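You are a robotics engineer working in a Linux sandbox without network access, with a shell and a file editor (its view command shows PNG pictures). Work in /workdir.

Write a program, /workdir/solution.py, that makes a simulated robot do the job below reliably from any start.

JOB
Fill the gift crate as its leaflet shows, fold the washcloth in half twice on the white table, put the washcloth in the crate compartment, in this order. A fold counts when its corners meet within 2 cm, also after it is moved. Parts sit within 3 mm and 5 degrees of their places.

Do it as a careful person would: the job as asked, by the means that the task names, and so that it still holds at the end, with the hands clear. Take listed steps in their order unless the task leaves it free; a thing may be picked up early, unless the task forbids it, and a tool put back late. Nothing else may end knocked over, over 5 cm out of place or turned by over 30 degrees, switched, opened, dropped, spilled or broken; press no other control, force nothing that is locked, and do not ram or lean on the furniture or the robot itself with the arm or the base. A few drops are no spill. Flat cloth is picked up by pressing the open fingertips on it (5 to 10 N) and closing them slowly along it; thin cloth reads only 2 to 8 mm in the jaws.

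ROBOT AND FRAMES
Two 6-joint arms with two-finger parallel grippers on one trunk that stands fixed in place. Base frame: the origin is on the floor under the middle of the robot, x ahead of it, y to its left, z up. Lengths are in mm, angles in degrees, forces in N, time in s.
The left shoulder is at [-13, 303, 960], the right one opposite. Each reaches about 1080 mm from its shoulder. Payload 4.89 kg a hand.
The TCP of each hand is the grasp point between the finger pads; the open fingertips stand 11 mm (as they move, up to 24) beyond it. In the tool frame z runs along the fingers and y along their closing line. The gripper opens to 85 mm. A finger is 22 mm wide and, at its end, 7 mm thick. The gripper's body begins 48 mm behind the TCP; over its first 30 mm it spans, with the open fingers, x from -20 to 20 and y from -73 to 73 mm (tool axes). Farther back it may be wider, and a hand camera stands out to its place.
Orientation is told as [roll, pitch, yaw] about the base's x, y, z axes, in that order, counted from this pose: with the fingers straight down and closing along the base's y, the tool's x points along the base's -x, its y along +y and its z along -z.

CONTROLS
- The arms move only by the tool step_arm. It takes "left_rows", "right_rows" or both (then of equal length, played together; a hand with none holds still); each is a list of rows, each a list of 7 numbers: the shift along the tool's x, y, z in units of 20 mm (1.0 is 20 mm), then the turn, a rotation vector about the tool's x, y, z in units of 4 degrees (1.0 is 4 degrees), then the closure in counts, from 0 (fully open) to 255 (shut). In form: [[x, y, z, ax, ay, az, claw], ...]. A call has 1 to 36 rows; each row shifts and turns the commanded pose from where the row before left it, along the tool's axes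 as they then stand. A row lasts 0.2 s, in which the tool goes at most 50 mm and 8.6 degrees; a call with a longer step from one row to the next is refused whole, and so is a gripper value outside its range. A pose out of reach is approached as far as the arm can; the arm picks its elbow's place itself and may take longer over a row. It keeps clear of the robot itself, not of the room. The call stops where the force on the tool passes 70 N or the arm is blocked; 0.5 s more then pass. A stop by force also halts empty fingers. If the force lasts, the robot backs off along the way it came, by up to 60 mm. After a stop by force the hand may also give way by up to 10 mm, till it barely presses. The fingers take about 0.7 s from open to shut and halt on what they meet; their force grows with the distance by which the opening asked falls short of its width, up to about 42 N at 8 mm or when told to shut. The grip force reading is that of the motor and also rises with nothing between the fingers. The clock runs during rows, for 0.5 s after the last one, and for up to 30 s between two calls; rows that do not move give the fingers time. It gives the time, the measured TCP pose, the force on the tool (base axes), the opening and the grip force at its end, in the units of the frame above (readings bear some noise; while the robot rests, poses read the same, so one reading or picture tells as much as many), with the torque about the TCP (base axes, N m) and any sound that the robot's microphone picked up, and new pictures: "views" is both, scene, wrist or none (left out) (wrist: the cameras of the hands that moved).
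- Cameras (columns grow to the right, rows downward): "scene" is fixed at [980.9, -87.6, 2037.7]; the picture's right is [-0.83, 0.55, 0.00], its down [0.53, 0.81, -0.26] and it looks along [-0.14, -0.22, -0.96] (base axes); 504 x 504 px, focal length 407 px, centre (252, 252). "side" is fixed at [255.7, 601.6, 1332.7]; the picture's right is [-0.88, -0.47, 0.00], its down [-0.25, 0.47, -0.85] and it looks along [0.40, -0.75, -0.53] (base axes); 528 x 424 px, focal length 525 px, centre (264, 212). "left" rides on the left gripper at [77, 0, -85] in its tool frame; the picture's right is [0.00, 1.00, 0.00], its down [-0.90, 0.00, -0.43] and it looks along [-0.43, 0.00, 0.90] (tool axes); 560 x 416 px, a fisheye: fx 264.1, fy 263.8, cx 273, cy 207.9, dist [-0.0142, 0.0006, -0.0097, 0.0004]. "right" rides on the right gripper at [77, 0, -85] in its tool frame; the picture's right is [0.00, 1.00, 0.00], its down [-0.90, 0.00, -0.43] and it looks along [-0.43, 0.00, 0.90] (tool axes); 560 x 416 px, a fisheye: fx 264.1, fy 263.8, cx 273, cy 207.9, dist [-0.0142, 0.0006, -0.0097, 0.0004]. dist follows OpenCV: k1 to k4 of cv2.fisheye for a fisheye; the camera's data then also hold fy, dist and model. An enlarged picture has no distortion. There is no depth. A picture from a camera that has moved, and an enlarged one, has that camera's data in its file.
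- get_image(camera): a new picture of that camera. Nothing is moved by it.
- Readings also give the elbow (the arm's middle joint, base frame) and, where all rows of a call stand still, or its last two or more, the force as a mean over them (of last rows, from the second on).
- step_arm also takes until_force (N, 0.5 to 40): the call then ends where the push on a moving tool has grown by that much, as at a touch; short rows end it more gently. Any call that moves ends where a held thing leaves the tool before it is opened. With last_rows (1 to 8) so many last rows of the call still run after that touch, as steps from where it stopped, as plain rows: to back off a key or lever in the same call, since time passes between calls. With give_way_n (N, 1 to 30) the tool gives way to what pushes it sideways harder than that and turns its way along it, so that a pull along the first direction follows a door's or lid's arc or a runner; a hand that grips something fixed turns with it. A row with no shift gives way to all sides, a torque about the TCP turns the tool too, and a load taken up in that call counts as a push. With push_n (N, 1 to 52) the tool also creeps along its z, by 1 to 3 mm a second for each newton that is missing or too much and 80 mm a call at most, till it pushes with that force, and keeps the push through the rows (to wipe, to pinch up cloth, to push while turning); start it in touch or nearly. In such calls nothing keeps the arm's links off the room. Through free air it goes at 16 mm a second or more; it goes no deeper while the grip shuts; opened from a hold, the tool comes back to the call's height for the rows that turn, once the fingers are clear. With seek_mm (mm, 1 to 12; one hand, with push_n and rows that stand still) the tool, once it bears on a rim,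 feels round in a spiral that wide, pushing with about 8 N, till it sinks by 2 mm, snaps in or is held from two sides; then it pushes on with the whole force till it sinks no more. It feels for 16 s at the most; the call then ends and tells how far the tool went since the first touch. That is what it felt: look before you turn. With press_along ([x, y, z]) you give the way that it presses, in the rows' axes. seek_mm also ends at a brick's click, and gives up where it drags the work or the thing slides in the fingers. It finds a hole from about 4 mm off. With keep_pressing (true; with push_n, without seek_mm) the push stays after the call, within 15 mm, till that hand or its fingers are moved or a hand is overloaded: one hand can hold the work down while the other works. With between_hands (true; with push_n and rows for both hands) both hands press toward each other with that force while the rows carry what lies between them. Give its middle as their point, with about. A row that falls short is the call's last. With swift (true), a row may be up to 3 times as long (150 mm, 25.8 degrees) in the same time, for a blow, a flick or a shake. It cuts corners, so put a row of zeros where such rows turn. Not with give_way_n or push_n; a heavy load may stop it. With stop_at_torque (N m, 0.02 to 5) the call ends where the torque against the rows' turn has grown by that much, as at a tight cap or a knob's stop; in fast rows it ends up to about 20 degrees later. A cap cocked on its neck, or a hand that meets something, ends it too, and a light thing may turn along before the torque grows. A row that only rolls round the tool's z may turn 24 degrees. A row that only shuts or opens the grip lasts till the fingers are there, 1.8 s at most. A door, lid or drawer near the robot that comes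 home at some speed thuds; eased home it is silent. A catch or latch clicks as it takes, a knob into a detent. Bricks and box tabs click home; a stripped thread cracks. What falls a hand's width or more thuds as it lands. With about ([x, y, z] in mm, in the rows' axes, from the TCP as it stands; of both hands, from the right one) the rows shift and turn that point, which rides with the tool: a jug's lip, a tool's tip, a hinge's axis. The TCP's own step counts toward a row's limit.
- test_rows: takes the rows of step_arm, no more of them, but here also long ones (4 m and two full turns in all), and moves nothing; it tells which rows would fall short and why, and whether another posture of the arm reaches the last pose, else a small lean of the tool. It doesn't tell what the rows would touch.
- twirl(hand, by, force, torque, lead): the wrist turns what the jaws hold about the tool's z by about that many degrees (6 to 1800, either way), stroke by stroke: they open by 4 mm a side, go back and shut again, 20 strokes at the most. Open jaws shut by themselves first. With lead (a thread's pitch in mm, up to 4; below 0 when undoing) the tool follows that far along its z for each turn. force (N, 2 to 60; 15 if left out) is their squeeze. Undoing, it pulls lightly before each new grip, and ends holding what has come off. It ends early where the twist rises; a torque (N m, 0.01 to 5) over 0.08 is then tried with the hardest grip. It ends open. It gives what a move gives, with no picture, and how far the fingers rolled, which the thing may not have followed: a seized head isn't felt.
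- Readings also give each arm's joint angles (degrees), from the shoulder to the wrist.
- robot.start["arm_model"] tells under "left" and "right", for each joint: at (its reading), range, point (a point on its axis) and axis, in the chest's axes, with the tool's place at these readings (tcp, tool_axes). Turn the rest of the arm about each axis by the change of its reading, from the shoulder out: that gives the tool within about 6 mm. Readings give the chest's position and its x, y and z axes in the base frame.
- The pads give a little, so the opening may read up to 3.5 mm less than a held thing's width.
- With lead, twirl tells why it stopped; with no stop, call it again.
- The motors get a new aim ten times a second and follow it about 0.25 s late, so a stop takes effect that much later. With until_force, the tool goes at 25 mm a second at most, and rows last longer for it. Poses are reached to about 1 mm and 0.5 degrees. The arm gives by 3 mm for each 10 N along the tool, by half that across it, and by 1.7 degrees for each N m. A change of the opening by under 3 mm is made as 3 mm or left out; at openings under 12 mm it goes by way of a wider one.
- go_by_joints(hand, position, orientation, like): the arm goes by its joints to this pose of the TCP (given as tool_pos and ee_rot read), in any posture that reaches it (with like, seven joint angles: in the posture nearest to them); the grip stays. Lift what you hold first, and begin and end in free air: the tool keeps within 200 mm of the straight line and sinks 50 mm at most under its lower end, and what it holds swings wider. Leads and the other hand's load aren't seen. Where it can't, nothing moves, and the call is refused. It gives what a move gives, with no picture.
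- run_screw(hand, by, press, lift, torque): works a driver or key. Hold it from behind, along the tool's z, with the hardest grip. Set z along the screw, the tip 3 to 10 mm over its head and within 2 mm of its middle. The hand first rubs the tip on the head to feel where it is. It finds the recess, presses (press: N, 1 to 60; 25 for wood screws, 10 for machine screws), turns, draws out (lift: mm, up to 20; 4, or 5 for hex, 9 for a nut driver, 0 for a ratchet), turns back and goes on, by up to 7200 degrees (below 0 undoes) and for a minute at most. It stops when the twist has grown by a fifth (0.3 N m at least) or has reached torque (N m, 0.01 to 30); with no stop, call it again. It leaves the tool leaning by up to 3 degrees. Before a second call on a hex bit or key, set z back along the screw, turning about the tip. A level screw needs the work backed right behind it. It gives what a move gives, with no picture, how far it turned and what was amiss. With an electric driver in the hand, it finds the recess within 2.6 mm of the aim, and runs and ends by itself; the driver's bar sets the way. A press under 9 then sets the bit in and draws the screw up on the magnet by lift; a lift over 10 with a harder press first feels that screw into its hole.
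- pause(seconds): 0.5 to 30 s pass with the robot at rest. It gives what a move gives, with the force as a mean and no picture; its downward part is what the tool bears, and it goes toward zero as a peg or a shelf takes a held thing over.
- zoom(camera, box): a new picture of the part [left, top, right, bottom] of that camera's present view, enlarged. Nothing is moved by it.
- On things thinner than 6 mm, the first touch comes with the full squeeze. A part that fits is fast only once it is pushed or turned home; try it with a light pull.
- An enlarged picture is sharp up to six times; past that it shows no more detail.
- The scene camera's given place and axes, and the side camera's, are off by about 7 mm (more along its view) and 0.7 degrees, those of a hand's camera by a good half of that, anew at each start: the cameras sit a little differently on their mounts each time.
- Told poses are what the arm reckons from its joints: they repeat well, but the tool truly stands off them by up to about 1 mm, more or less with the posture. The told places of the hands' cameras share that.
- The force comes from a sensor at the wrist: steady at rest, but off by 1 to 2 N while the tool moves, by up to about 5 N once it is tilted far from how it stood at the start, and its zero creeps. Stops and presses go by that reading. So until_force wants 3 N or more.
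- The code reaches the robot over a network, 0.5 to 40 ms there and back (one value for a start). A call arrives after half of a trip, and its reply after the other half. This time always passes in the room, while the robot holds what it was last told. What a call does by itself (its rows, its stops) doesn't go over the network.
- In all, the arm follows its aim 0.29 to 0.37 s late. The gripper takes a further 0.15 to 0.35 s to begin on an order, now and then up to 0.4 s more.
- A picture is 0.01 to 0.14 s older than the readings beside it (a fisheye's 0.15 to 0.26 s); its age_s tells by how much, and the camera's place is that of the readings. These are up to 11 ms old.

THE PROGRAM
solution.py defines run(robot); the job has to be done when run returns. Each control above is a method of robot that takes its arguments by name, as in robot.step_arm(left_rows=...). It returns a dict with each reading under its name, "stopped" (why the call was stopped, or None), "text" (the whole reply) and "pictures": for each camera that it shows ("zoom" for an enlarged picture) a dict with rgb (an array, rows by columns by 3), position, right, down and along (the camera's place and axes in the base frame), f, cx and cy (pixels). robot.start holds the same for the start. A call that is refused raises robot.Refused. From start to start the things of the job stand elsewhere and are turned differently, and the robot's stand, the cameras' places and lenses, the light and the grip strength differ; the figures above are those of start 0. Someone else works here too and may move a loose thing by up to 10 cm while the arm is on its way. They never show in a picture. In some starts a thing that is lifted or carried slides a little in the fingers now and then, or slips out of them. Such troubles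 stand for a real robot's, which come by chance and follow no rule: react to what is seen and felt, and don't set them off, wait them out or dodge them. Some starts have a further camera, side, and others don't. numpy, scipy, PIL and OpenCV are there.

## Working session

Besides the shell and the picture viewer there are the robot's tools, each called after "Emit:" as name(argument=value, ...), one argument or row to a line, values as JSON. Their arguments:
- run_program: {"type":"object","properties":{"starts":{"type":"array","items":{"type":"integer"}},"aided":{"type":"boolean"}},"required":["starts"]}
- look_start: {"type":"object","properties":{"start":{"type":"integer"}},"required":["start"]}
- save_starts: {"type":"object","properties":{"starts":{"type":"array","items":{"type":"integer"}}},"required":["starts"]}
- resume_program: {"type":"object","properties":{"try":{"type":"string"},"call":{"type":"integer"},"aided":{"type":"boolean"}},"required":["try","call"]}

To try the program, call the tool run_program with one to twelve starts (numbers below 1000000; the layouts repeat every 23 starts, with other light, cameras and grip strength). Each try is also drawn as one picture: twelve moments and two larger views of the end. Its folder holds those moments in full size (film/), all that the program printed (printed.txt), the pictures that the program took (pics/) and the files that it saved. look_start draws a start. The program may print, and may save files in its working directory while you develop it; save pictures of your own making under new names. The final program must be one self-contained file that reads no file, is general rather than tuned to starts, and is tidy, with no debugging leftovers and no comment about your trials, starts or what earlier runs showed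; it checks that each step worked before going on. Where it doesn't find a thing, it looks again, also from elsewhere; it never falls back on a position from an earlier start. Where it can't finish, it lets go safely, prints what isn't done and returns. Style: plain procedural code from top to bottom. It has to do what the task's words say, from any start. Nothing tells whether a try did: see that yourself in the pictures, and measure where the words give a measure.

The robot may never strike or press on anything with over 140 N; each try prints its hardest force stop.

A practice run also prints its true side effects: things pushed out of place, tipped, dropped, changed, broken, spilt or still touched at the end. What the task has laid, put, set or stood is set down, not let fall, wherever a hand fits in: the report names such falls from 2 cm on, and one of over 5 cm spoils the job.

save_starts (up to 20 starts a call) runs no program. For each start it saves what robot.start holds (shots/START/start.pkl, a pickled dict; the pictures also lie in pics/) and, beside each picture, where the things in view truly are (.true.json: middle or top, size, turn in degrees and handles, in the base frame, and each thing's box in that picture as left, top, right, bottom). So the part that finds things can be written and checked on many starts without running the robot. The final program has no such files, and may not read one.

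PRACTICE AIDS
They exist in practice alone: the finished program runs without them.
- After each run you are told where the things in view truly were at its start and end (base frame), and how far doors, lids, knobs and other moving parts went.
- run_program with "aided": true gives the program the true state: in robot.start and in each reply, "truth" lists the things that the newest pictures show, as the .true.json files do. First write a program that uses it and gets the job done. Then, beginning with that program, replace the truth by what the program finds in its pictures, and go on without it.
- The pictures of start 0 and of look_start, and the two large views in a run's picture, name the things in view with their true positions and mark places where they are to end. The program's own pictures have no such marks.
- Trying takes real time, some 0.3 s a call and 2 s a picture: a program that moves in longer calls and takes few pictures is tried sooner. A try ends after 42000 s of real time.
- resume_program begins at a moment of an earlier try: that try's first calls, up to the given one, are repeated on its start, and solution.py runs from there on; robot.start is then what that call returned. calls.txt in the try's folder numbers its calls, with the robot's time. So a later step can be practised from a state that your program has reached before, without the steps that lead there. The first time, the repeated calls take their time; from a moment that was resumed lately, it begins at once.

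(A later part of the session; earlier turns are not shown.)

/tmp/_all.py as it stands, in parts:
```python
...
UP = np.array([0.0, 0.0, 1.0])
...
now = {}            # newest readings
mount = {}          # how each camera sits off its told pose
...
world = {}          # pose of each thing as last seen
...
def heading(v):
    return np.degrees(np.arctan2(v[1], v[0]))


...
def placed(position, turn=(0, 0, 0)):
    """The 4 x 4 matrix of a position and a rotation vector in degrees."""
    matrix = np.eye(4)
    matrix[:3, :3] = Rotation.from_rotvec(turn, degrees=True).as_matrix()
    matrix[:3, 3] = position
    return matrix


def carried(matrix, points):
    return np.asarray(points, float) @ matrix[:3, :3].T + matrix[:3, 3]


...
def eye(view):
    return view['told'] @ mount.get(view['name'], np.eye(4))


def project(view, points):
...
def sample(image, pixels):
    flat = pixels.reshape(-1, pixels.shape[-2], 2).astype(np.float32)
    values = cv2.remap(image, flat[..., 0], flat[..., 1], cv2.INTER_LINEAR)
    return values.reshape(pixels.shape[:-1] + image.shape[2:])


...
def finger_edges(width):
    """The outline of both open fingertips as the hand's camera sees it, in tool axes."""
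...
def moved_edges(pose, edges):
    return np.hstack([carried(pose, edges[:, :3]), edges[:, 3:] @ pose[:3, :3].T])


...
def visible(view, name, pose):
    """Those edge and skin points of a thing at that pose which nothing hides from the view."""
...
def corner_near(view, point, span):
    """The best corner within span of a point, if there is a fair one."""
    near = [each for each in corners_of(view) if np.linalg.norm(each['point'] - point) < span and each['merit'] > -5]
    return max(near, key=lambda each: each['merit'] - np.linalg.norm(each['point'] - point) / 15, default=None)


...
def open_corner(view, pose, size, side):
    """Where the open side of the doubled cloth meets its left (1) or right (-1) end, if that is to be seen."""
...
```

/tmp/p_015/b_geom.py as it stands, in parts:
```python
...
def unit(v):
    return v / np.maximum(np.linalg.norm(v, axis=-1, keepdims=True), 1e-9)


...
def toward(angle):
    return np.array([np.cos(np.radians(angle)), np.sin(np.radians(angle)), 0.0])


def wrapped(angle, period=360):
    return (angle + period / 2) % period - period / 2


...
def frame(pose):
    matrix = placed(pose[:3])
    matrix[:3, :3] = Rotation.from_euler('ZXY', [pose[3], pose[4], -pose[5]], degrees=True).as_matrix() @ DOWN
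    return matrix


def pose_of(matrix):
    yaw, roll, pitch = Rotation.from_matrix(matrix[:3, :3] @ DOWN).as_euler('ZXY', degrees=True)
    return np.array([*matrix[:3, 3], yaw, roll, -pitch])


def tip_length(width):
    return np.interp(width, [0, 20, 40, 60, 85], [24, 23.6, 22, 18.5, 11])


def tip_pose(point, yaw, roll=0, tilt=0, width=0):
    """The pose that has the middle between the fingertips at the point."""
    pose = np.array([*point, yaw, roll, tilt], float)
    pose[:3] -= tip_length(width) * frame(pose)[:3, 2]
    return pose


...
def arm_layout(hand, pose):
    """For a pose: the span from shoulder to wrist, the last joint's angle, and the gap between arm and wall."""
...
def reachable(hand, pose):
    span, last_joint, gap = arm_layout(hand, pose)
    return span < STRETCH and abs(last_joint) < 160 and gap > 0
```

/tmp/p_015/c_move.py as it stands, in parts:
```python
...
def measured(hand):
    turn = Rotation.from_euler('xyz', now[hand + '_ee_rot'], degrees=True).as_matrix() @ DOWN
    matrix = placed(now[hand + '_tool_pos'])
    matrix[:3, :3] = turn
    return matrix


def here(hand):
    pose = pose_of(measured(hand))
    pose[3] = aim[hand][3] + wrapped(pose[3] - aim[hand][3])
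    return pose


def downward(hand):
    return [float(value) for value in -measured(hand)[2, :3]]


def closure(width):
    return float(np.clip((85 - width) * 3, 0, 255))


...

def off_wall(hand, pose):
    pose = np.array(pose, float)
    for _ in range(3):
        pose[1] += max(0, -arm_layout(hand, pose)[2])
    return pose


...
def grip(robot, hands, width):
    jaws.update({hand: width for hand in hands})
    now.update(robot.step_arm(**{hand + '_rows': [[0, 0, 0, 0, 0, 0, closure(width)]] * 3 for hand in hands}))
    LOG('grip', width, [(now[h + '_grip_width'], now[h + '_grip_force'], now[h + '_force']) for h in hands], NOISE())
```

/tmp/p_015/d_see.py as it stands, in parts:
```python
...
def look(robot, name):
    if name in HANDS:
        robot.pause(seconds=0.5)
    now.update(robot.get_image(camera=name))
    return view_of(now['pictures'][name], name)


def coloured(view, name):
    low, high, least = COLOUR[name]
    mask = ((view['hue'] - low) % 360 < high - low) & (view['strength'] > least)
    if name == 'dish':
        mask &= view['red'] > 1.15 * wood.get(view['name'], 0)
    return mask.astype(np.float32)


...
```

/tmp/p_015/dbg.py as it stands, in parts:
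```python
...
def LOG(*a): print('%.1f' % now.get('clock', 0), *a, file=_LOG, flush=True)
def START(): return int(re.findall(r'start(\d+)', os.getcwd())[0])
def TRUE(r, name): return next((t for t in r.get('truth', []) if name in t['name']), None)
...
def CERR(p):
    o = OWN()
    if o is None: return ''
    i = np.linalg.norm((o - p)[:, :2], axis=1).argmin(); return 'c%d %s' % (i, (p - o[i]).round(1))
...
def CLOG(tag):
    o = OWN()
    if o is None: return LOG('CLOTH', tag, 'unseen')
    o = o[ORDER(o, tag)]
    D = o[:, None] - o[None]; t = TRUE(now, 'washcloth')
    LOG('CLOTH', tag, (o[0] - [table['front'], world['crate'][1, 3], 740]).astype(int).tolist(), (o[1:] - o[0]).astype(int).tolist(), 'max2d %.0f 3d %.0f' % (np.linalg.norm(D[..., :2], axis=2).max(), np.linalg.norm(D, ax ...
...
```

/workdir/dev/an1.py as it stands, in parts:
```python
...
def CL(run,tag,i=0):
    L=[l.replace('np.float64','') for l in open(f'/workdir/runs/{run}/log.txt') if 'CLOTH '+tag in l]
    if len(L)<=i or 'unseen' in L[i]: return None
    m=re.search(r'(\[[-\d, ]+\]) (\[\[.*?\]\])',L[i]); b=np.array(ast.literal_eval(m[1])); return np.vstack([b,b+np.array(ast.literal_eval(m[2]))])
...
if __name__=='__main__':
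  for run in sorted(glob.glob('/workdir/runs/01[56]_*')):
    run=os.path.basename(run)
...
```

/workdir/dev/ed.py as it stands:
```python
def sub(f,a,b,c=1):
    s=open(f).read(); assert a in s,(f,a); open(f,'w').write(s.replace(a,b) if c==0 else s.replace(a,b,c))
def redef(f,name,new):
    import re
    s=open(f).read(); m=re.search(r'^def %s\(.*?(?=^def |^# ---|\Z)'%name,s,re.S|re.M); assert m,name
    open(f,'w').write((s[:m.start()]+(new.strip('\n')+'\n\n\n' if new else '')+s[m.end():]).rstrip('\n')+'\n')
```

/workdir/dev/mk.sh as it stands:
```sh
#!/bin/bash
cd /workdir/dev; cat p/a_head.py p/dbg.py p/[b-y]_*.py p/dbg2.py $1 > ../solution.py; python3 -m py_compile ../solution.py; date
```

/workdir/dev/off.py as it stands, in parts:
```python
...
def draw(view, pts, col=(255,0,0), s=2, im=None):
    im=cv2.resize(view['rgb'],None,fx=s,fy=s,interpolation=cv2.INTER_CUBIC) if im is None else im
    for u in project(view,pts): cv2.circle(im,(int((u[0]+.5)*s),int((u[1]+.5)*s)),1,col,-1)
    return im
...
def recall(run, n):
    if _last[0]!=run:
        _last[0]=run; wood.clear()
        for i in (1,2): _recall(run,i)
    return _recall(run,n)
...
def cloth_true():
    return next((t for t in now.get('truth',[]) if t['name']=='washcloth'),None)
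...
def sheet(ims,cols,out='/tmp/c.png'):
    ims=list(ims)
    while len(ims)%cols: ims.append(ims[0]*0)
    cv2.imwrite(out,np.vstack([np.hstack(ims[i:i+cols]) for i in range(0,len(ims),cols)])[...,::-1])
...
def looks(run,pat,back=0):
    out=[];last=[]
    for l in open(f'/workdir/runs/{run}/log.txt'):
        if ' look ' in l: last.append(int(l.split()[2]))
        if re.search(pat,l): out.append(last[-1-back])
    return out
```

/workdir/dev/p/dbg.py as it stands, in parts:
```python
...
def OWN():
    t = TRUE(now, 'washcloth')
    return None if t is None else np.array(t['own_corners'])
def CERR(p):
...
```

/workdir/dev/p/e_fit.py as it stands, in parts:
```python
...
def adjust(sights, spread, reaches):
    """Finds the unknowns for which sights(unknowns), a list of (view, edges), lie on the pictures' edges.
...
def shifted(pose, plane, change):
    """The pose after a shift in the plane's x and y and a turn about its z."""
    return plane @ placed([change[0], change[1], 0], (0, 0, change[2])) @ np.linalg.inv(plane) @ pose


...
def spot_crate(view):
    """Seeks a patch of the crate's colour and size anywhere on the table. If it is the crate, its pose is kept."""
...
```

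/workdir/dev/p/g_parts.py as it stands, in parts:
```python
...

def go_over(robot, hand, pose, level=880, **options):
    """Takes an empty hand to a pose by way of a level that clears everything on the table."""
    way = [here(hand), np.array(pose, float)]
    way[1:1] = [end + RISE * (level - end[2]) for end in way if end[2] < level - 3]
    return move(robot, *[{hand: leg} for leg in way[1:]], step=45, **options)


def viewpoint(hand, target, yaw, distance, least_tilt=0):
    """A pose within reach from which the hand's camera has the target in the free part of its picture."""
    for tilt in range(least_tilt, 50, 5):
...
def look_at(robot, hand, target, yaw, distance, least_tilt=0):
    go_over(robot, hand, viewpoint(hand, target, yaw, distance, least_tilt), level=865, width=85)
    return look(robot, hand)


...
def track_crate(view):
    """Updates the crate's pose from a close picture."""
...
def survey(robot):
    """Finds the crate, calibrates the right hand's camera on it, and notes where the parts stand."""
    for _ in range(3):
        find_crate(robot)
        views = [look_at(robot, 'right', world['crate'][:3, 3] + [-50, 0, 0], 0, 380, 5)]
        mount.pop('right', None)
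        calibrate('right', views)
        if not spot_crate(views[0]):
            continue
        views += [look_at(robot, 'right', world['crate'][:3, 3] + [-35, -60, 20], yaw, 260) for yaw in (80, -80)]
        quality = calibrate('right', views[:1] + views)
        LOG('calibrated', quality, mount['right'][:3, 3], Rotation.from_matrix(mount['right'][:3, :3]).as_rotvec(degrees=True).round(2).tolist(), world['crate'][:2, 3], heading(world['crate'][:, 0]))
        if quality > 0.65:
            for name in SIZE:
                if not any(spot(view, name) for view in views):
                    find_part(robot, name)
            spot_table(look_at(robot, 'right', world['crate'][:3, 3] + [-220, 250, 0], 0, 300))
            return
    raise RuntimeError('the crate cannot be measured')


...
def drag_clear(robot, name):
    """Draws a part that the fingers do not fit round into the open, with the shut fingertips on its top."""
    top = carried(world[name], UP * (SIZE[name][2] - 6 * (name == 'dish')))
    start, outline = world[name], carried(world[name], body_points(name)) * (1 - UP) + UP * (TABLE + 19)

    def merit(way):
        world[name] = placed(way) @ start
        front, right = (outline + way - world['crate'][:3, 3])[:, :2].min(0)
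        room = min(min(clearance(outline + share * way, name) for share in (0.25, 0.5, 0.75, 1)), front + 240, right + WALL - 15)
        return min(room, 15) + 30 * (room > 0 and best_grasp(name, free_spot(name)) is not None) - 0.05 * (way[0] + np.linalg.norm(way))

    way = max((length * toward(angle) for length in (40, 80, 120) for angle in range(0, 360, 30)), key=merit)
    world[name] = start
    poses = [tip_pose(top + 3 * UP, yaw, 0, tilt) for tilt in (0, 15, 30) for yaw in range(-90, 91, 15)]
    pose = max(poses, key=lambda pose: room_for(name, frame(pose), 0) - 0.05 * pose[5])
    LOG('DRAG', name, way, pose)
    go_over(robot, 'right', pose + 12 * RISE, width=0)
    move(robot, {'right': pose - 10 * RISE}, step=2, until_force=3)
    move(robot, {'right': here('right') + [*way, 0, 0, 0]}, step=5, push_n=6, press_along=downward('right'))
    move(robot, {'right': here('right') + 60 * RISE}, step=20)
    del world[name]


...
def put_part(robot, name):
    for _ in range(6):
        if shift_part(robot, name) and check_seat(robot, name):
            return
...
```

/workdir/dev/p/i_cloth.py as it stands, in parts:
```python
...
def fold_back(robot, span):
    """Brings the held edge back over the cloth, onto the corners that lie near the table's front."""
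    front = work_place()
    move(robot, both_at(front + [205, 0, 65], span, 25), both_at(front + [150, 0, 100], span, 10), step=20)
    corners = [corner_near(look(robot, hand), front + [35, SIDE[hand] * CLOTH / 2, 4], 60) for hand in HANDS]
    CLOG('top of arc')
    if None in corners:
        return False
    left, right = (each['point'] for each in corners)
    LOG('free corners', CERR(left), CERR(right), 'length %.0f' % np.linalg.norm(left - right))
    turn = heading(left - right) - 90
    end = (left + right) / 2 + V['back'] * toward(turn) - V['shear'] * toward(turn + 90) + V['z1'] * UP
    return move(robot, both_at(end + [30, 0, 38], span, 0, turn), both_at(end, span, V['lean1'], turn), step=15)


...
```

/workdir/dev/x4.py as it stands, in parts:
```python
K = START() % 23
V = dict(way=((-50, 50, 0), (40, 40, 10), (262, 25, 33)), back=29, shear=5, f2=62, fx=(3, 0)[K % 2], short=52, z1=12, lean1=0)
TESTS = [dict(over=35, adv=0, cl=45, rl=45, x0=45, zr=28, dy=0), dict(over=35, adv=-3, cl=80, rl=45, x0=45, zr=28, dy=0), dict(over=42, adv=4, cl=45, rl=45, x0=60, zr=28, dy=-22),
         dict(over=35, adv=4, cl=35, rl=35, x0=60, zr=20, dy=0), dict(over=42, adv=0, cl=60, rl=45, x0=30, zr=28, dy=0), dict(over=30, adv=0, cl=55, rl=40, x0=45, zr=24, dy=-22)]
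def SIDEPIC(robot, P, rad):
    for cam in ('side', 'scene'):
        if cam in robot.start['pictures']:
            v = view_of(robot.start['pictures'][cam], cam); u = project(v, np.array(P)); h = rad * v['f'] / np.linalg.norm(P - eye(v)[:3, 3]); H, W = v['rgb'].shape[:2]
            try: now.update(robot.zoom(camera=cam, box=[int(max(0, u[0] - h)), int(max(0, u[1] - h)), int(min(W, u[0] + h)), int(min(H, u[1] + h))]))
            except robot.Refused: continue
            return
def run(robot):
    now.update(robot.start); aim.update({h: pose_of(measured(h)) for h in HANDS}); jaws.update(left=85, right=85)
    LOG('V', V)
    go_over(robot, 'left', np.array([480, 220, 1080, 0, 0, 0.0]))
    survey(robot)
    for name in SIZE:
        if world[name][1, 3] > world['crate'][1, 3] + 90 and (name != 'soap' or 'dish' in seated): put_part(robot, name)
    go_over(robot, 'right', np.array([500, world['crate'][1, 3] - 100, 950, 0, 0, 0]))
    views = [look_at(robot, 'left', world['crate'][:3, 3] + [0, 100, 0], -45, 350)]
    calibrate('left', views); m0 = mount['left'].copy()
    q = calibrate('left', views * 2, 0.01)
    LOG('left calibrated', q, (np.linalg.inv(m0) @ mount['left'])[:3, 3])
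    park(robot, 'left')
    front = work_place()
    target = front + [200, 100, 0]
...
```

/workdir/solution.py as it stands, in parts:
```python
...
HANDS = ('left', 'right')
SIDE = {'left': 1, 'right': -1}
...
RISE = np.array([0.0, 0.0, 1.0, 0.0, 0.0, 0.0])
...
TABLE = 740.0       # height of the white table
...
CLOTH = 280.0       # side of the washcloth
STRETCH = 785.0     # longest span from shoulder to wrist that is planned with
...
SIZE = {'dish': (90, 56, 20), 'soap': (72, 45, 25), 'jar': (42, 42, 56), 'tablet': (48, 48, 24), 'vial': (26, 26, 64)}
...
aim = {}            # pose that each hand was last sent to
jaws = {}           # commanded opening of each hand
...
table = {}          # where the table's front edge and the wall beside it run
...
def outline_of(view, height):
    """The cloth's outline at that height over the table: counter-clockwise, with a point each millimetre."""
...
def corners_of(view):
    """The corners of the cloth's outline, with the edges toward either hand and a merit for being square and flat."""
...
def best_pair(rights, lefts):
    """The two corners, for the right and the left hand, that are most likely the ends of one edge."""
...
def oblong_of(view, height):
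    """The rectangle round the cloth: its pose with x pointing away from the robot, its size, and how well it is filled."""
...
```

```bash
cd /workdir/dev; python3 - <<'E'
exec(open('/workdir/dev/an1.py').read().split("if __name__")[0])
ims=[]
for run in ('015_start3','016_start34'):
    n=looks(run,'left calibrated')[0]
    recall(run,n+1); m=dict(mount); v=recall(run,n); t=[t for t in now['truth'] if t['name'] in('gift crate','crate compartment')]; print(run,world['crate'][:3,3],heading(world['crate'][:,0]),[(q.get('centre',q.get('top')),q['yaw']) for q in t])
    mount.update(m)
    im=draw(v,moved_edges(world['crate'],visible(v,'crate',world['crate'])[0])[:,:3],s=1.6)
    im=draw(v,moved_edges(v['tool'],finger_edges(v['width']))[:,:3],(0,255,0),1.6,im); ims.append(im)
sheet(ims,1)
E
```

```text
015_start3 [ 875.5  -266.24  740.  ] 0.21125333964098017 [([875.0, -187.0, 746.0], -90.0), ([875.0, -267.0, 757.0], -90.0)]
016_start34 [ 874.85 -369.99  740.  ] 1.6225687671520095 [([873.0, -290.0, 746.0], -89.0), ([875.0, -370.0, 757.0], -89.0)]
```

View /tmp/c.png

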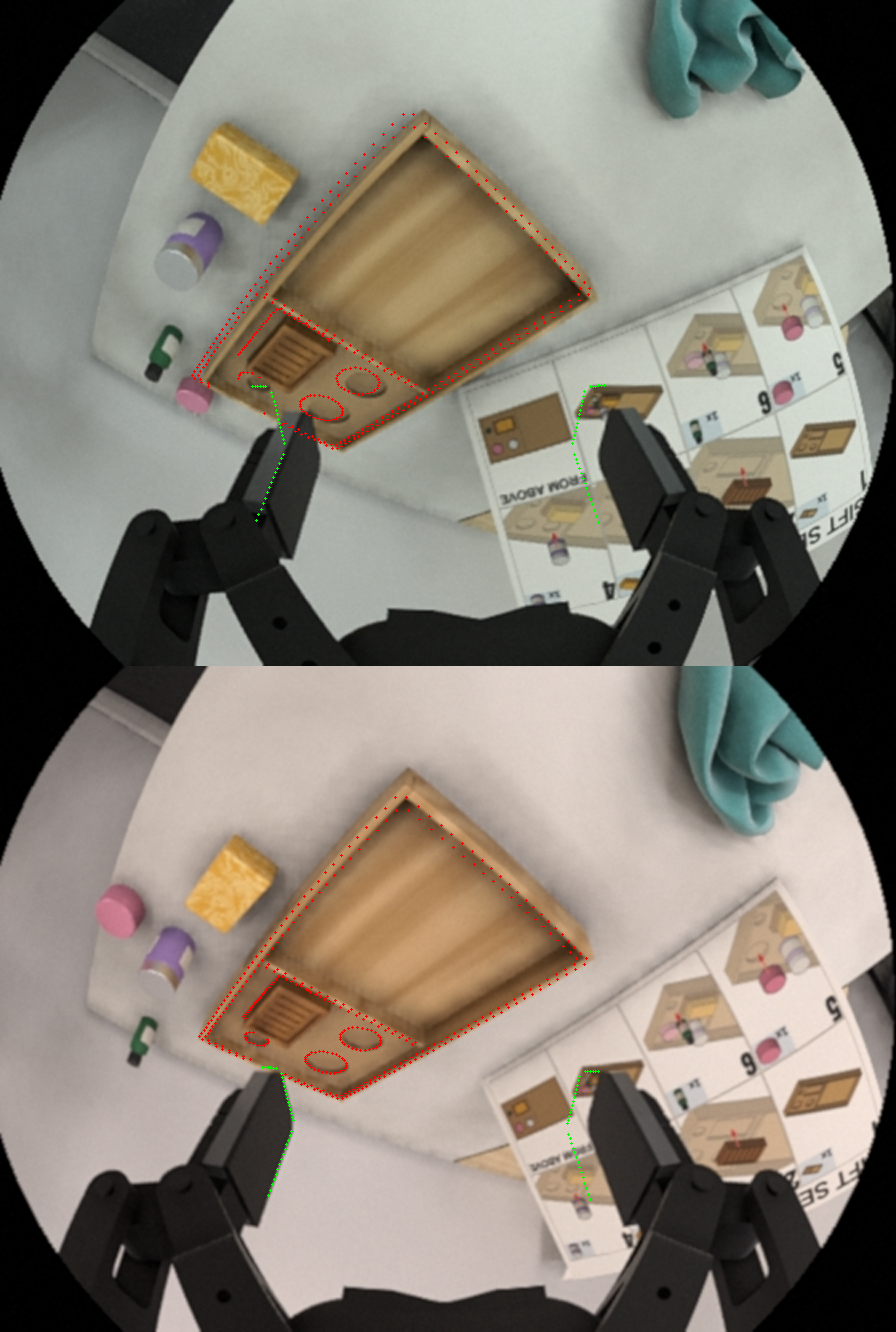

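```bash
cd /workdir/dev; python3 - <<'E'
from ed import *
redef('p/e_fit.py','calibrate','''
def find_fingers(view):
    """Notes roughly how a hand's camera sits on its mount, from where the picture shows the dark, open fingers."""
    points = finger_edges(view['width'])[:, :3]
    inward = np.sign(points) * [0, 1, 0] - UP

    def contrast(shift):
        mount[view['name']] = placed(shift)
        inside, outside = (sample(view['tones'], project(view, carried(view['tool'], points + depth * inward)))[:, 0] for depth in (1.5, -1.5))
        return np.mean(np.minimum(outside, 0.6) - inside) - 0.001 * np.linalg.norm(shift)

    mount[view['name']] = placed(max(np.mgrid[-14:15:2, -14:15:2, -12:13:6].reshape(3, -1).T, key=contrast))
    calibrate(view, [])


def calibrate(first, views, doubt=1.0):
    """Finds how a hand's camera sits on its mount, from the open fingers in the first view and the crate in the others."""
    crate = world['crate']
    shapes = [visible(view, 'crate', crate)[0] for view in views]

    def sights(values):
        edges = [moved_edges(first['tool'], finger_edges(first['width']))]
        edges += [moved_edges(shifted(crate, crate, values[6:]), shape) for shape in shapes]
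        undo = np.linalg.inv(placed(values[:3], values[3:6]))
        return [(view, moved_edges(eye(view) @ undo @ np.linalg.inv(eye(view)), each)) for view, each in zip([first, *views], edges)]

    values, share = adjust(sights, (4, 4, 4, 0.4, 0.4, 0.4, 5 * doubt, 5 * doubt, 2 * doubt), (4, 3, 3, 2, 2, 2))
    mount[first['name']] = mount[first['name']] @ placed(values[:3], values[3:6])
    world['crate'] = shifted(crate, crate, values[6:])
    return share
''')
sub('p/g_parts.py',"""        mount.pop('right', None)
        calibrate('right', views)
""","""        find_fingers(views[0])
""")
sub('p/g_parts.py',"calibrate('right', views[:1] + views)","calibrate(views[0], views)")
E
python3 - <<'E'
exec(open('/workdir/dev/an1.py').read().split("if __name__")[0])
f=lambda m:(m[:3,3].round(1).tolist(),Rotation.from_matrix(m[:3,:3]).as_rotvec(degrees=True).round(1).tolist())
for run in sorted(glob.glob('/workdir/runs/01[56]_*')):
    run=os.path.basename(run); L=open(f'/workdir/runs/{run}/log.txt').read().replace('np.float64','')
    if 'left calibrated' not in L or 'free corners' not in L: continue
    recall(run,5 if run[2]=='6' else 5); old=dict(mount)
    vs=[recall(run,i) for i in (3,4,2)]; vs=vs[2:]+vs[:2]; mount.clear()
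    find_fingers(vs[0]); spot_crate(vs[0]); qr=calibrate(vs[0],vs); R=mount['right'].copy()
    v=recall(run,looks(run,'left calibrated')[0]); find_fingers(v); q=calibrate(v,[v],0.01); M=mount['left'].copy()
    e=[]
    for back,side in ((1,1),(0,-1)):
        v=recall(run,looks(run,'CLOTH top of arc',back)[0]); o=np.array(cloth_true()['own_corners']); o=o[np.argsort(o[:,2])[:2]]; o=o[(side*o[:,1]).argmax()]
        c0=corner_near(v,o,30); mount.update(left=M,right=R); c=corner_near(v,o,30); e+=[(c0['point']-o)[:2].round(1),(c['point']-o)[:2].round(1)]
    print(run[2:],'L %.2f'%q,*e[:2],'R %.2f'%qr,*e[2:],np.abs(R-old['right'])[:3,3].max().round(1))
E
```

```text
5_start0 L 0.78 [-1.3 -0.3] [-2.9 -1.4] R 0.93 [ 0.9 -1. ] [ 0.9 -1. ] 0.1
5_start1 L 0.76 [ 0.2 -3.2] [ 0.2 -3.2] R 0.70 [-3.6  1.5] [-0.4  3.9] 2.9
5_start10 L 0.40 [-1.4 -2. ] [7.  2.3] R 0.95 [-1.8  1.4] [-1.8  1.4] 0.0
5_start11 L 0.46 [-0.7  0.3] [12.4  2.5] R 0.95 [-2.5 -0.2] [-2.4 -0.2] 0.0
5_start3 L 0.81 [ 8.2 -7.4] [-1.1 -1. ] R 0.52 [-1.1  2.4] [-0.8  7.2] 4.5
5_start4 L 0.55 [ 0.1 -2.4] [ 6.1 -3.1] R 0.93 [-3.   0.5] [-3.   0.4] 0.1
5_start5 L 0.75 [ 0.3 -2.3] [ 0.2 -2.2] R 0.91 [-1.5 -0.5] [-1.4 -0.6] 0.0
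5_start6 L 0.41 [-0.6 -0.2] [-2.   1.9] R 0.41 [-0.8  2.9] [3.8 2.5] 7.7
5_start8 L 0.82 [-0.2  0. ] [-0.2  0.1] R 0.95 [-1.2  0.2] [-1.2  0.2] 0.1
5_start9 L 0.83 [-2.  -1.6] [-2.1 -1.6] R 0.96 [-1.4  1.1] [-1.4  1.1] 0.0
6_start23 L 0.74 [-0.8 -2.9] [-1.3 -3. ] R 0.94 [-1.2  0.1] [-1.2  0.1] 0.0
6_start25 L 0.84 [-0.9 -0.7] [0.2 0.4] R 0.97 [-1.3  0.5] [-1.3  0.5] 0.0
6_start27 L 0.61 [-2.  -2.8] [-2.  -2.9] R 0.71 [-2.7  0.4] [ 0.2 -2.3] 3.4
6_start28 L 0.75 [-1.2  0.3] [-1.2  0.3] R 0.93 [-1.   1.7] [-1.   1.7] 0.0
6_start29 L 0.31 [ 0.  -0.9] [14.1  5.3] R 0.94 [-2.1  0.4] [-2.1  0.3] 0.2
6_start30 L 0.33 [ 1.4 -0.9] [5.6 2.6] R 0.96 [ 0.3 -2.2] [ 0.3 -2.2] 0.0
6_start31 L 0.82 [-0.5 -1.7] [-0.5 -1.7] R 0.92 [-0.9  0.1] [-0.9 -0.1] 0.1
6_start32 L 0.38 [-0.  -1.8] [6.3 2.2] R 0.92 [-4.   1.4] [-2.1 -1.6] 2.2
6_start33 L 0.78 [-2.5 -4.8] [-3.9 -5.1] R 0.67 [-1.  -0.4] [-3.4  5. ] 2.2
6_start34 L 0.65 [-2.1  1.9] [ 0.9 -1. ] R 0.94 [-1.1 -0.5] [-1.1 -0.5] 0.0
```

```bash
cd /workdir/dev; python3 - <<'E'
exec(open('/workdir/dev/an1.py').read().split("if __name__")[0])
ims=[]
for run,left in (('015_start11',1),('016_start29',1),('015_start6',0),('016_start33',0)):
    v=recall(run,looks(run,'left calibrated')[0] if left else 2); cal=calibrate; calibrate=lambda *a:0
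    find_fingers(v); calibrate=cal; print(run,mount[v['name']][:3,3])
    im=draw(v,moved_edges(v['tool'],finger_edges(v['width']))[:,:3],(255,0,0),2)
    calibrate(v,[]); print(mount[v['name']][:3,3],Rotation.from_matrix(mount[v['name']][:3,:3]).as_rotvec(degrees=True))
    im=draw(v,moved_edges(v['tool'],finger_edges(v['width']))[:,:3],(0,255,0),2,im); ims.append(im[440:720,230:880])
sheet(ims,2)
E
```

```text
015_start11 [-4. -4.  6.]
[-3.12 -4.82  4.51] [-0.01 -0.03 -0.04]
016_start29 [  2. -10.  12.]
[  1.56 -10.13  12.6 ] [0.01 0.01 0.12]
015_start6 [-2. -4. 12.]
[-2.22 -3.54 12.35] [-0.02 -0.05 -0.06]
016_start33 [2. 2. 6.]
[1.93 2.1  7.93] [-0.02  0.06 -0.01]
```

View /tmp/c.png

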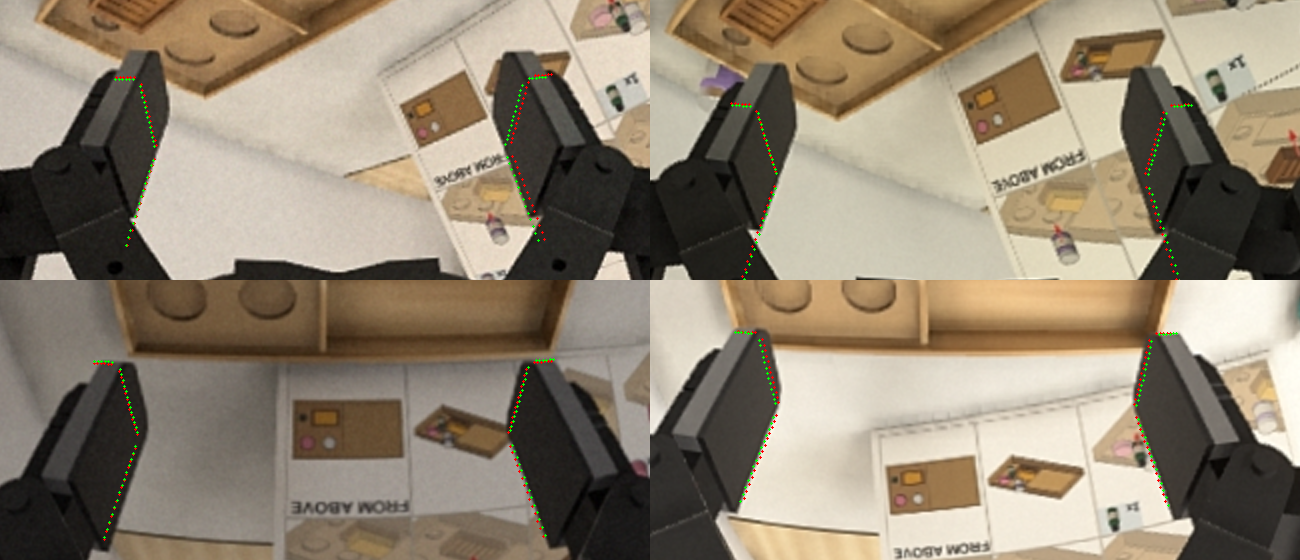

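```bash
cd /workdir/dev; python3 - <<'E'
from ed import *
sub('p/e_fit.py',"return np.mean(np.minimum(outside, 0.6) - inside) - 0.001 * np.linalg.norm(shift)","return np.mean(np.tanh(np.log(outside / inside) / 0.4))")
sub('p/e_fit.py',"-12:13:6]","-12:13:4]")
sub('p/e_fit.py',"for depth in (1.5, -1.5))","for depth in (1.2, -1.2))")
sub('p/e_fit.py',"2 * doubt), (4, 3, 3, 2, 2, 2))","2 * doubt), (6, 4, 3, 3, 2, 2, 2))")
E
cat > an2.py <<'E'
exec(open('/workdir/dev/an1.py').read().split("if __name__")[0])
for run in sorted(glob.glob('/workdir/runs/01[56]_*')):
    run=os.path.basename(run); L=open(f'/workdir/runs/{run}/log.txt').read().replace('np.float64','')
    if 'left calibrated' not in L or 'free corners' not in L: continue
    recall(run,5); old=dict(mount)
    vs=[recall(run,i) for i in (3,4,2)]; vs=vs[2:]+vs[:2]; mount.clear()
    find_fingers(vs[0]); spot_crate(vs[0]); qr=calibrate(vs[0],vs); R=mount['right'].copy()
    v=recall(run,looks(run,'left calibrated')[0]); find_fingers(v); q=calibrate(v,[v],0.01); M=mount['left'].copy()
    e=[]
    for back,side in ((1,1),(0,-1)):
        v=recall(run,looks(run,'CLOTH top of arc',back)[0]); o=np.array(cloth_true()['own_corners']); o=o[np.argsort(o[:,2])[:2]]; o=o[(side*o[:,1]).argmax()]
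        c0=corner_near(v,o,30); mount.update(left=M,right=R); c=corner_near(v,o,30); e+=[(c0['point']-o)[:2].round(1),(c['point']-o)[:2].round(1)]
    print(run[2:],'L %.2f'%q,*e[:2],'R %.2f'%qr,*e[2:],np.abs(R-old['right'])[:3,3].max().round(1))
E
python3 an2.py
```

```text
5_start0 L 0.80 [-1.3 -0.3] [-1.3 -0.7] R 0.93 [ 0.9 -1. ] [ 0.9 -1. ] 0.0
5_start1 L 0.76 [ 0.2 -3.2] [ 0.2 -3.2] R 0.92 [-3.6  1.5] [-3.6  1.5] 0.0
5_start10 L 0.66 [-1.4 -2. ] [-1.4 -2. ] R 0.95 [-1.8  1.4] [-1.9  1.1] 0.1
5_start11 L 0.83 [-0.7  0.3] [-0.8  0.3] R 0.95 [-2.5 -0.2] [-2.4 -0.2] 0.0
5_start3 L 0.80 [ 8.2 -7.4] [-0.5  1. ] R 0.90 [-1.1  2.4] [-1.2  2. ] 0.1
5_start4 L 0.70 [ 0.1 -2.4] [-1.3 -2.2] R 0.94 [-3.   0.5] [-3.   0.4] 0.0
5_start5 L 0.76 [ 0.3 -2.3] [ 0.2 -2.2] R 0.91 [-1.5 -0.5] [-1.4 -0.6] 0.0
5_start6 L 0.73 [-0.6 -0.2] [-0.6 -0.8] R 0.94 [-0.8  2.9] [-0.8  2.9] 0.0
5_start8 L 0.82 [-0.2  0. ] [-0.2  0. ] R 0.95 [-1.2  0.2] [-1.2  0.2] 0.1
5_start9 L 0.83 [-2.  -1.6] [-2.  -1.6] R 0.96 [-1.4  1.1] [-1.4  1.1] 0.0
6_start23 L 0.76 [-0.8 -2.9] [-0.8 -2.2] R 0.94 [-1.2  0.1] [-1.2  0.1] 0.0
6_start25 L 0.84 [-0.9 -0.7] [0.2 0.4] R 0.97 [-1.3  0.5] [-1.3  0.5] 0.0
6_start27 L 0.61 [-2.  -2.8] [-2.  -2.8] R 0.96 [-2.7  0.4] [-2.7  0.4] 0.0
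6_start28 L 0.76 [-1.2  0.3] [-1.2  0.3] R 0.93 [-1.   1.7] [-1.   1.7] 0.0
6_start29 L 0.88 [ 0.  -0.9] [-0.3 -0.9] R 0.94 [-2.1  0.4] [-2.1  0.3] 0.1
6_start30 L 0.80 [ 1.4 -0.9] [ 1.5 -0.9] R 0.96 [ 0.3 -2.2] [ 0.3 -2.2] 0.0
6_start31 L 0.83 [-0.5 -1.7] [-0.5 -1.7] R 0.92 [-0.9  0.1] [-0.9 -0.1] 0.1
6_start32 L 0.62 [-0.  -1.8] [-0.  -1.8] R 0.92 [-4.   1.4] [-2.1 -1.6] 2.2
6_start33 L 0.80 [-2.5 -4.8] [-2.5 -4.8] R 0.94 [-1.  -0.4] [-1.  -0.4] 0.0
6_start34 L 0.81 [-2.1  1.9] [-0.1 -1. ] R 0.94 [-1.1 -0.5] [-1.1 -0.5] 0.0
```

```bash
cd /workdir/dev; cat > p/i_cloth.py <<'E'

# ---------------------------------------------------------------- handling the cloth

def work_place():
    """The point on the table's front edge behind which the cloth is folded."""
    return np.array([table['front'], world['crate'][1, 3] + 365, TABLE])


def in_reach(hand, point, yaw, roll=0, width=0):
    """The pose with the fingertips on the point that is in reach and leans least."""
    for tilt in sorted(range(-40, 41, 5), key=abs):
        pose = tip_pose(point, yaw, roll, tilt, width)
        if reachable(hand, pose) and reachable(hand, pose + 90 * RISE):
            return pose + RISE * (11 * abs(np.sin(np.radians(tilt))) + (width / 2 + 7) * abs(np.sin(np.radians(roll))))
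    return None


def tips(hand):
    return carried(measured(hand), UP * tip_length(0))


def has_cloth(*hands, least=1.5):
    return all(jaws[hand] == 0 and now[hand + '_grip_width'] > least for hand in hands)


def pinch(robot, hand, pose, width, drift=0):
    """Presses the open fingertips on the cloth, shuts them slowly, shifting by drift as they go, and lifts a little."""
    move(robot, {hand: pose + 30 * RISE}, step=20, width=width)
    idle = now[hand + '_force'][2]
    move(robot, {hand: pose + 3 * RISE}, step=14)
    slide = measured(hand)[:3, :3].T @ toward(pose[3] + 90) * drift / 8 / 20
    rows = [[0, 0, 0, 0, 0, 0, closure(width)]] * 3
    rows += [[*map(float, slide), 0, 0, 0, closure(each)] for each in np.linspace(width, 10, 9)[1:]]
    rows += [[0, 0, 0, 0, 0, 0, closure(0)]] * 4
    jaws[hand] = 0
    now.update(robot.step_arm(**{hand + '_rows': rows}, push_n=max(2, 7 + idle), press_along=downward(hand)))
    LOG('pinched', hand, tips(hand) - [0, 0, 740], 'tilt', pose[5], 'yaw %.0f' % pose[3], now[hand + '_grip_width'], now['stopped'] or '')
    move(robot, {hand: here(hand) + 20 * RISE}, step=10)


def let_go(robot, hands, width):
    grip(robot, hands, width)
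    risen = {hand: here(hand) + 25 * RISE for hand in hands}
    move(robot, risen, step=12)
    move(robot, {hand: pose + RISE * max(0, 865 - pose[2]) for hand, pose in risen.items()})


def park(robot, hand):
    go_over(robot, hand, np.array([480, work_place()[1] + 330 * SIDE[hand], 1000, -30 * SIDE[hand], 0, 0]), width=85)


def cloth_view(robot, ahead, left, distance):
    return look_at(robot, 'right', work_place() + [ahead, left, 0], 0, distance)


# ---------------------------------------------------------------- the first fold

def corner_grip(hand, corner):
    """The pose for pinching a corner, with the outer finger beside the edge toward the other hand."""
    edge = wrapped(heading(corner['left' if hand == 'right' else 'right']) + 90 * SIDE[hand]) - 90 * SIDE[hand]
    point = corner['point'] + 15 * toward(edge) + 17 * toward(edge + 90 * SIDE[hand]) + 2 * UP
    poses = (in_reach(hand, point, edge + turn, 0, 44) for turn in (0, 10, -10, 20, -20, 30, -30))
    return next((pose for pose in poses if pose is not None), None)


def within_reach(hand, corners):
    return [corner for corner in corners if corner_grip(hand, corner) is not None]


def take_corner(robot, hand, corner):
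    """Looks at a corner from close by and pinches it. Tells whether the hand holds it."""
    for _ in range(3):
        pose = corner_grip(hand, corner)
        if pose is None or not go_over(robot, hand, pose + 75 * RISE, level=840, width=70):
            return False
        expected, corner = corner['point'], corner_near(look(robot, hand), corner['point'], 45)
        if corner is None:
            return False
        LOG('corner', hand, CERR(corner['point']), 'merit %.1f' % corner['merit'], 'moved %.0f' % np.linalg.norm(corner['point'] - expected))
        pose = corner_grip(hand, corner)
        if pose is not None and np.linalg.norm(corner['point'] - expected) < 20:
            pinch(robot, hand, pose, 44)
            if has_cloth(hand):
                return True
    return False


def take_edge(robot, view):
    """Takes two neighbouring corners, one in each hand. Slack between them is drawn out before the second is taken."""
    corners = corners_of(view)
    pair = best_pair(within_reach('right', corners), corners)
    if pair is None or not take_corner(robot, 'right', pair[0]):
        return False
    way = pair[1]['point'] - pair[0]['point']
    slack = CLOTH - np.linalg.norm(way)
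    if slack > 20:
        move(robot, {'right': tip_pose(tips('right') - unit(way) * slack, aim['right'][3], 0, 25)}, step=15)
        view = look_at(robot, 'left', pair[1]['point'] - 30 * unit(way), -60, 230)
        held = {'point': tips('right') - 15 * unit(way), 'left': unit(way), 'merit': 0}
        pair = best_pair([held], within_reach('left', corners_of(view)))
        CLOG('pulled')
    return pair is not None and take_corner(robot, 'left', pair[1]) and has_cloth('right')


def both_at(point, span, lean=0, turn=0):
    """Poses of both hands that hold an edge level across a point, leaning forward."""
    return {hand: tip_pose(point + span / 2 * toward(turn + 90 * SIDE[hand]), turn - 90 * SIDE[hand], SIDE[hand] * lean) for hand in HANDS}


def draw_flat(robot):
    """Hangs the cloth by the held edge and draws it over the table's front edge, so that it lies flat behind the hands.

    Gives the span between the hands.
    """
    front, span = work_place(), CLOTH - 33
    narrow = np.clip(np.linalg.norm(tips('left') - tips('right')) - 10, 200, span - 10)
    raised = {hand: here(hand) + [-20, 0, 60, 0, 0, 0] for hand in HANDS}
    move(robot, raised, both_at(front + [20, 0, 230], narrow), both_at(front + [-50, 0, 260], narrow), step=30)
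    if not move(robot, both_at(front + [-50, 0, 260], span), step=5, until_force=5):
        span = np.clip(np.linalg.norm(tips('left') - tips('right')) - 8, narrow, span)
    LOG('span %.0f' % span, now['left_force'], now['right_force'])
    legs = [both_at(front + [x, 0, z], span, lean) for x, z, lean in ((-50, 50, 0), (40, 40, 10), (262, 25, 33))]
    if not move(robot, *legs, step=25):
        move(robot, legs[-1], step=25)
    return span


def fold_back(robot, span):
    """Brings the held edge back onto the corners that lie near the table's front, or lays it out again if they do not."""
    front = work_place()
    move(robot, both_at(front + [205, 0, 65], span, 25), both_at(front + [150, 0, 100], span, 10), step=20)
    left, right = (corner_near(look(robot, hand), front + [35, SIDE[hand] * CLOTH / 2, 4], 60) for hand in HANDS)
    CLOG('top of arc')
    edge = np.zeros(3) if None in (left, right) else left['point'] - right['point']
    if abs(np.linalg.norm(edge) - CLOTH) > 18 or not has_cloth(*HANDS) or FORCE('arc'):
        move(robot, both_at(front + [262, 0, 25], span, 33), step=20)
        return False
    LOG('free corners', CERR(left['point']), CERR(right['point']), 'length %.0f' % np.linalg.norm(edge))
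    turn = heading(edge) - 90
    end = right['point'] + edge / 2 + V['back'] * toward(turn) - V['shear'] * unit(edge) + V['z1'] * UP
    return move(robot, both_at(end + [30, 0, 38], span, 0, turn), both_at(end, span, 0, turn), step=15)


def fold_forward(robot, view):
    """Spreads the cloth and folds its far side onto its near side. A corner that finds no partner is drawn aside."""
    done = take_edge(robot, view)
    if done:
        span = draw_flat(robot)
        done = has_cloth(*HANDS) and fold_back(robot, span)
    elif has_cloth('right'):
        move(robot, {'right': tip_pose(work_place() + [70, -110, 25], 30, 0, 10)}, step=15)
    let_go(robot, HANDS, 50)
    park(robot, 'left')
    return done


# ---------------------------------------------------------------- the second fold

def fold_across(robot, hand, pose, size):
    """Folds the left end of the doubled cloth onto its right end. Tells whether the hand held both layers all the way."""
    yaw = heading(pose[:, 0])

    def inset(corner, left, up):
        return corner + pose[:3, :3] @ [60, left, up]

    above = in_reach(hand, inset(carried(pose, [-size[0] / 2, size[1] / 2, 0]), -21, 8), yaw, -10, 50)
    if above is None or not go_over(robot, hand, above + 70 * RISE, width=50):
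        return False
    corner = open_corner(look(robot, hand), pose, size, 1)
    grasp = None if corner is None else in_reach(hand, inset(corner, -17, 8), yaw, -10, 50)
    if grasp is None:
        return False
    pinch(robot, hand, grasp, 50, -20)
    if not has_cloth(hand, least=5.5):
        move(robot, {hand: grasp}, step=10)
        return False

    def arc(corner, *points):
        start, end = inset(carried(pose, [-size[0] / 2, size[1] / 2, 0]), -21, 8), inset(corner, V['short'], 26) + V['fx'] * pose[:3, 0]
        return [{hand: tip_pose(start + share * (end - start) + rise * UP, yaw, roll, grasp[5])} for share, rise, roll in points]

    corner = carried(pose, [-size[0] / 2, -size[1] / 2, 0])
    move(robot, *arc(corner, (0.3, 63, -5), (0.6, 87, 0), (0.75, 66, 0)), step=18)
    seen = open_corner(look(robot, hand), pose, size, -1)
    CLOG('arc2'); LOG('seen', None if seen is None else seen - corner, None if seen is None else CERR(seen))
    return move(robot, *arc(corner if seen is None else seen, (0.85, 46, 0), (1, 0, 0)), step=18) and has_cloth(hand)


def cloth_shape(robot):
    """Looks at the cloth on the table. Gives the view, its rectangle's pose and size, and how often it is folded."""
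    view = cloth_view(robot, 200, 80, 340)
    pose, size, fill = oblong_of(view, 8)
    if fill > 0.8 and size[0] < 175 and size[1] < 310:
        view = look_at(robot, 'right', pose[:3, 3], 0, 260)
        pose, size, fill = oblong_of(view, 8)
    halved = 125 < size[0] < 170 and fill > 0.82
    LOG('oblong', size, '%.2f' % fill); CLOG('SHAPE')
    return view, pose, size, 2 if halved and 125 < size[1] < 175 else 1 if halved and 265 < size[1] < 310 else 0


def fold_cloth(robot):
    """Goes on from whatever shape the cloth has till it lies folded twice."""
    for _ in range(8):
        view, pose, size, folds = cloth_shape(robot)
        if folds == 2:
            return pose, size
        if folds == 0:
            fold_forward(robot, view)
            continue
        hand = 'right' if work_place()[1] < 0 else 'left'
        if hand == 'left':
            park(robot, 'right')
        fold_across(robot, hand, pose, size)
        let_go(robot, [hand], 40)
        park(robot, 'left')
    raise RuntimeError('the washcloth does not come to lie folded twice')


# ---------------------------------------------------------------- carrying the folded cloth

def push_out(robot, pose, size):
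    """Pushes the folded cloth till its open side stands out over the table's front edge. Gives where, along that edge."""
    for _ in range(4):
        overhang = table['front'] + size[0] / 2 - pose[0, 3]
        LOG('overhang %.0f' % overhang, size); CLOG('PUSHED')
        if overhang > 23:
            return pose[1, 3]
        first = in_reach('right', carried(pose, [size[0] / 2 + 30, 0, 2]), heading(pose[:, 0]), 0, 85)
        if first is None or not go_over(robot, 'right', first + 45 * RISE, width=85):
            break
        last = first + [overhang - V['over'] - 23, pose[1, 3] - first[1], 0, -first[3], 0, 0]
        move(robot, *[{'right': each} for each in (first, last, last + [10, 0, 10, 0, 0, 0], last + [10, 0, 60, 0, 0, 0])], step=10)
        pose, size, fill = oblong_of(look_at(robot, 'right', np.array([table['front'] + 10, pose[1, 3], TABLE]), 0, 220), 12)
        if fill < 0.7:
            break
    return None


def scoop_pose(point, lean, width, turn=0):
    """The pose of the right hand, pointing forward with one finger over the other, that has the lower pad's tip at the point."""
    pose = tip_pose(point, 90 + turn, -lean, 0, width)
    return pose - [*frame(pose)[:3, 1] * width / 2, 0, 0, 0]


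def clamp(robot, y):
    """Gets the lower finger under the overhanging side of the cloth and shuts on all its layers."""
    def at(x, z, lean, width):
        return {'right': scoop_pose(np.array([table['front'] + x, y, TABLE + z]), lean, width)}

    if not go_over(robot, 'right', at(-80, -38, 80, 85)['right'], level=900, width=85):
        return False
    move(robot, at(-9, -38, 80, 85), at(-7, 3, 80, 85), step=14)
    move(robot, at(-7, 3, 80, 45), step=5, width=45)
    move(robot, at(-3, 8, V['cl'], 45), step=5)
    for width in (33, 21, 0):
        move(robot, at(-3, 8, V['cl'], max(width, 10)), step=3, width=width)
    grip(robot, ['right'], 0)
    CLOG('clamped'); LOG('width', now['right_grip_width'], now['right_force'])
    return has_cloth('right', least=5.5)


def unclamp(robot):
    """Opens the upper finger, draws the lower one out from under the cloth, and rises."""
    back = np.array([*measured('right')[:3, 2], 0, 0, 0])
    loose = here('right') - [*measured('right')[:3, 1] * 13, 0, 0, 0] + 1.5 * back
    move(robot, {'right': loose}, step=4, width=36)
    move(robot, {'right': loose - 45 * back}, {'right': loose - 60 * back + 60 * RISE}, step=8)


def lay_in(robot, goal):
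    """Lifts the clamped cloth and lays it down, beginning at the far side of the goal. Tells whether it was held all the way."""
    way = [{'right': scoop_pose(carried(goal, [x, 0, z]), V['rl'], 10, heading(goal[:, 0]))} for x, z in ((55, 195), (55, 125), (32, 88), (-13, 52), (-36, 24))]
    start = here('right')
    return (move(robot, {'right': start + [35, 0, 70, 0, 0, 0]}, {'right': start + [85, 0, 185, 0, 0, 0]}, step=20)
            and move(robot, way[0], step=25) and has_cloth('right') and move(robot, *way[1:], step=10))


def in_compartment(robot):
    """Looks whether the cloth lies folded between the compartment's walls."""
    view = look_at(robot, 'right', carried(world['crate'], [0, 80, 20]), 0, 240)
    track_crate(view)
    pose, size, fill = oblong_of(view, 22)
    CLOG('END'); LOG('oblong', size, '%.2f' % fill)
    if fill < 0.75 or size.min() < 125 or size.max() > 180:
        return False
    x, y, _ = carried(np.linalg.inv(world['crate']), outline_of(view, 22)).T
    LOG('extent', x.min().round(), x.max().round(), y.min().round(), y.max().round())
    return np.abs(x).max() < 99 and -20 < y.min() and y.max() < 179


def put_cloth(robot):
    for _ in range(3):
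        y = push_out(robot, *fold_cloth(robot))
        if y is None:
            continue
        lifted = clamp(robot, y + V['dy'])
        if lifted:
            lay_in(robot, world['crate'] @ placed([0, 78 + V['dy'], 6]))
        unclamp(robot)
        if lifted and in_compartment(robot):
            return
    raise RuntimeError('the washcloth does not lie folded in the compartment')
E
python3 - <<'E'
from ed import *
redef('p/c_move.py','off_wall','''
def in_bounds(hand, pose):
    """The pose, shifted where need be so that the arm reaches it and stays off the wall."""
    pose = np.array(pose, float)
    for _ in range(3):
        span, _, gap = arm_layout(hand, pose)
        pose[:2] -= max(0, span - STRETCH - 18) * unit(pose[:2] - [60, 420 * SIDE[hand]])
        pose[1] += max(0, -gap)
    return pose
''')
sub('p/c_move.py','off_wall','in_bounds',0); sub('p/f_plan.py','off_wall','in_bounds',0)
sub('p/b_geom.py','abs(last_joint) < 160','abs(last_joint) < 165')
redef('p/g_parts.py','go_over','''
def go_over(robot, hand, pose, level=880, **options):
    """Takes an empty hand to a pose by way of a level that clears everything on the table, and slowly below that."""
    way = [here(hand), np.array(pose, float)]
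    above = [{hand: end + RISE * max(0, level - end[2])} for end in way]
    if not move(robot, *above[int(way[0][2] > level - 3):], step=45, **options):
        return False
    return way[1][2] > level - 1 or move(robot, {hand: way[1]}, step=16)
''')
sub('p/g_parts.py',"[-220, 250, 0], 0, 300))","[-150, 250, 0], 0, 330))")
sub('p/dbg.py',"def START()","_F = {}\ndef FORCE(k):\n    if _F.pop(k, 0): LOG('FORCED', k); return True\n    return False\ndef START()")
s=open('x4.py').read()
open('x4.py','w').write('''K = START() % 23
V = dict(back=(26.5, 24)[K // 2 % 2], shear=(6, 8)[K // 3 % 2], z1=(15, 19)[K % 2], short=47.5, fx=1.5, over=33, cl=45, rl=40, dy=-12)
if K % 6 < 3: _F[('arc', 'left', 'slip')[K % 6]] = 1
_tc, _mv = take_corner, move
def take_corner(robot, hand, corner):
    return False if hand == 'left' and FORCE('left') else _tc(robot, hand, corner)
def move(robot, *legs, **o):
    if o.get('until_force') == 5 and len(legs[0]) == 2 and FORCE('slip'): grip(robot, ['left'], 30)
    return _mv(robot, *legs, **o)
def run(robot):
    now.update(robot.start); aim.update({h: pose_of(measured(h)) for h in HANDS}); jaws.update(left=85, right=85)
    LOG('V', V)
    go_over(robot, 'left', np.array([480, 220, 1080, 0, 0, 0.0]))
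    survey(robot)
    for name in SIZE:
        try:
            if world[name][1, 3] > world['crate'][1, 3] + 90 and (name != 'soap' or 'dish' in seated): put_part(robot, name)
        except RuntimeError as e: LOG('FAILED', e)
    go_over(robot, 'right', np.array([500, world['crate'][1, 3] - 100, 950, 0, 0, 0]))
    view = look_at(robot, 'left', world['crate'][:3, 3] + [0, 100, 0], -45, 350)
    find_fingers(view); LOG('left calibrated', calibrate(view, [view], 0.01))
    park(robot, 'left')
    try: put_cloth(robot)
    except RuntimeError as e: LOG('FAILED', e)
''')
sub('p/d_see.py',"1.15 * wood","1.35 * wood")
sub('p/g_parts.py',"""    go_over(robot, 'right', pose + 12 * RISE, width=0)
    move(robot, {'right': pose - 10 * RISE}, step=2, until_force=3)""","""    go_over(robot, 'right', pose + 60 * RISE, width=0)
    move(robot, {'right': pose - 10 * RISE}, step=4, until_force=3)""")
E
./mk.sh x4.py; python3 -m pyflakes ../solution.py 2>/dev/null | head; grep -n "look_at\|distance" p/g_parts.py | head -3
```

```text
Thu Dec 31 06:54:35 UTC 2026
13:def viewpoint(hand, target, yaw, distance, least_tilt=0):
17:        pose[:3] = target - carried(frame(pose), np.array([77, 0, -85]) + distance * np.array([-0.26, 0, 0.966]))
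23:def look_at(robot, hand, target, yaw, distance, least_tilt=0):
```

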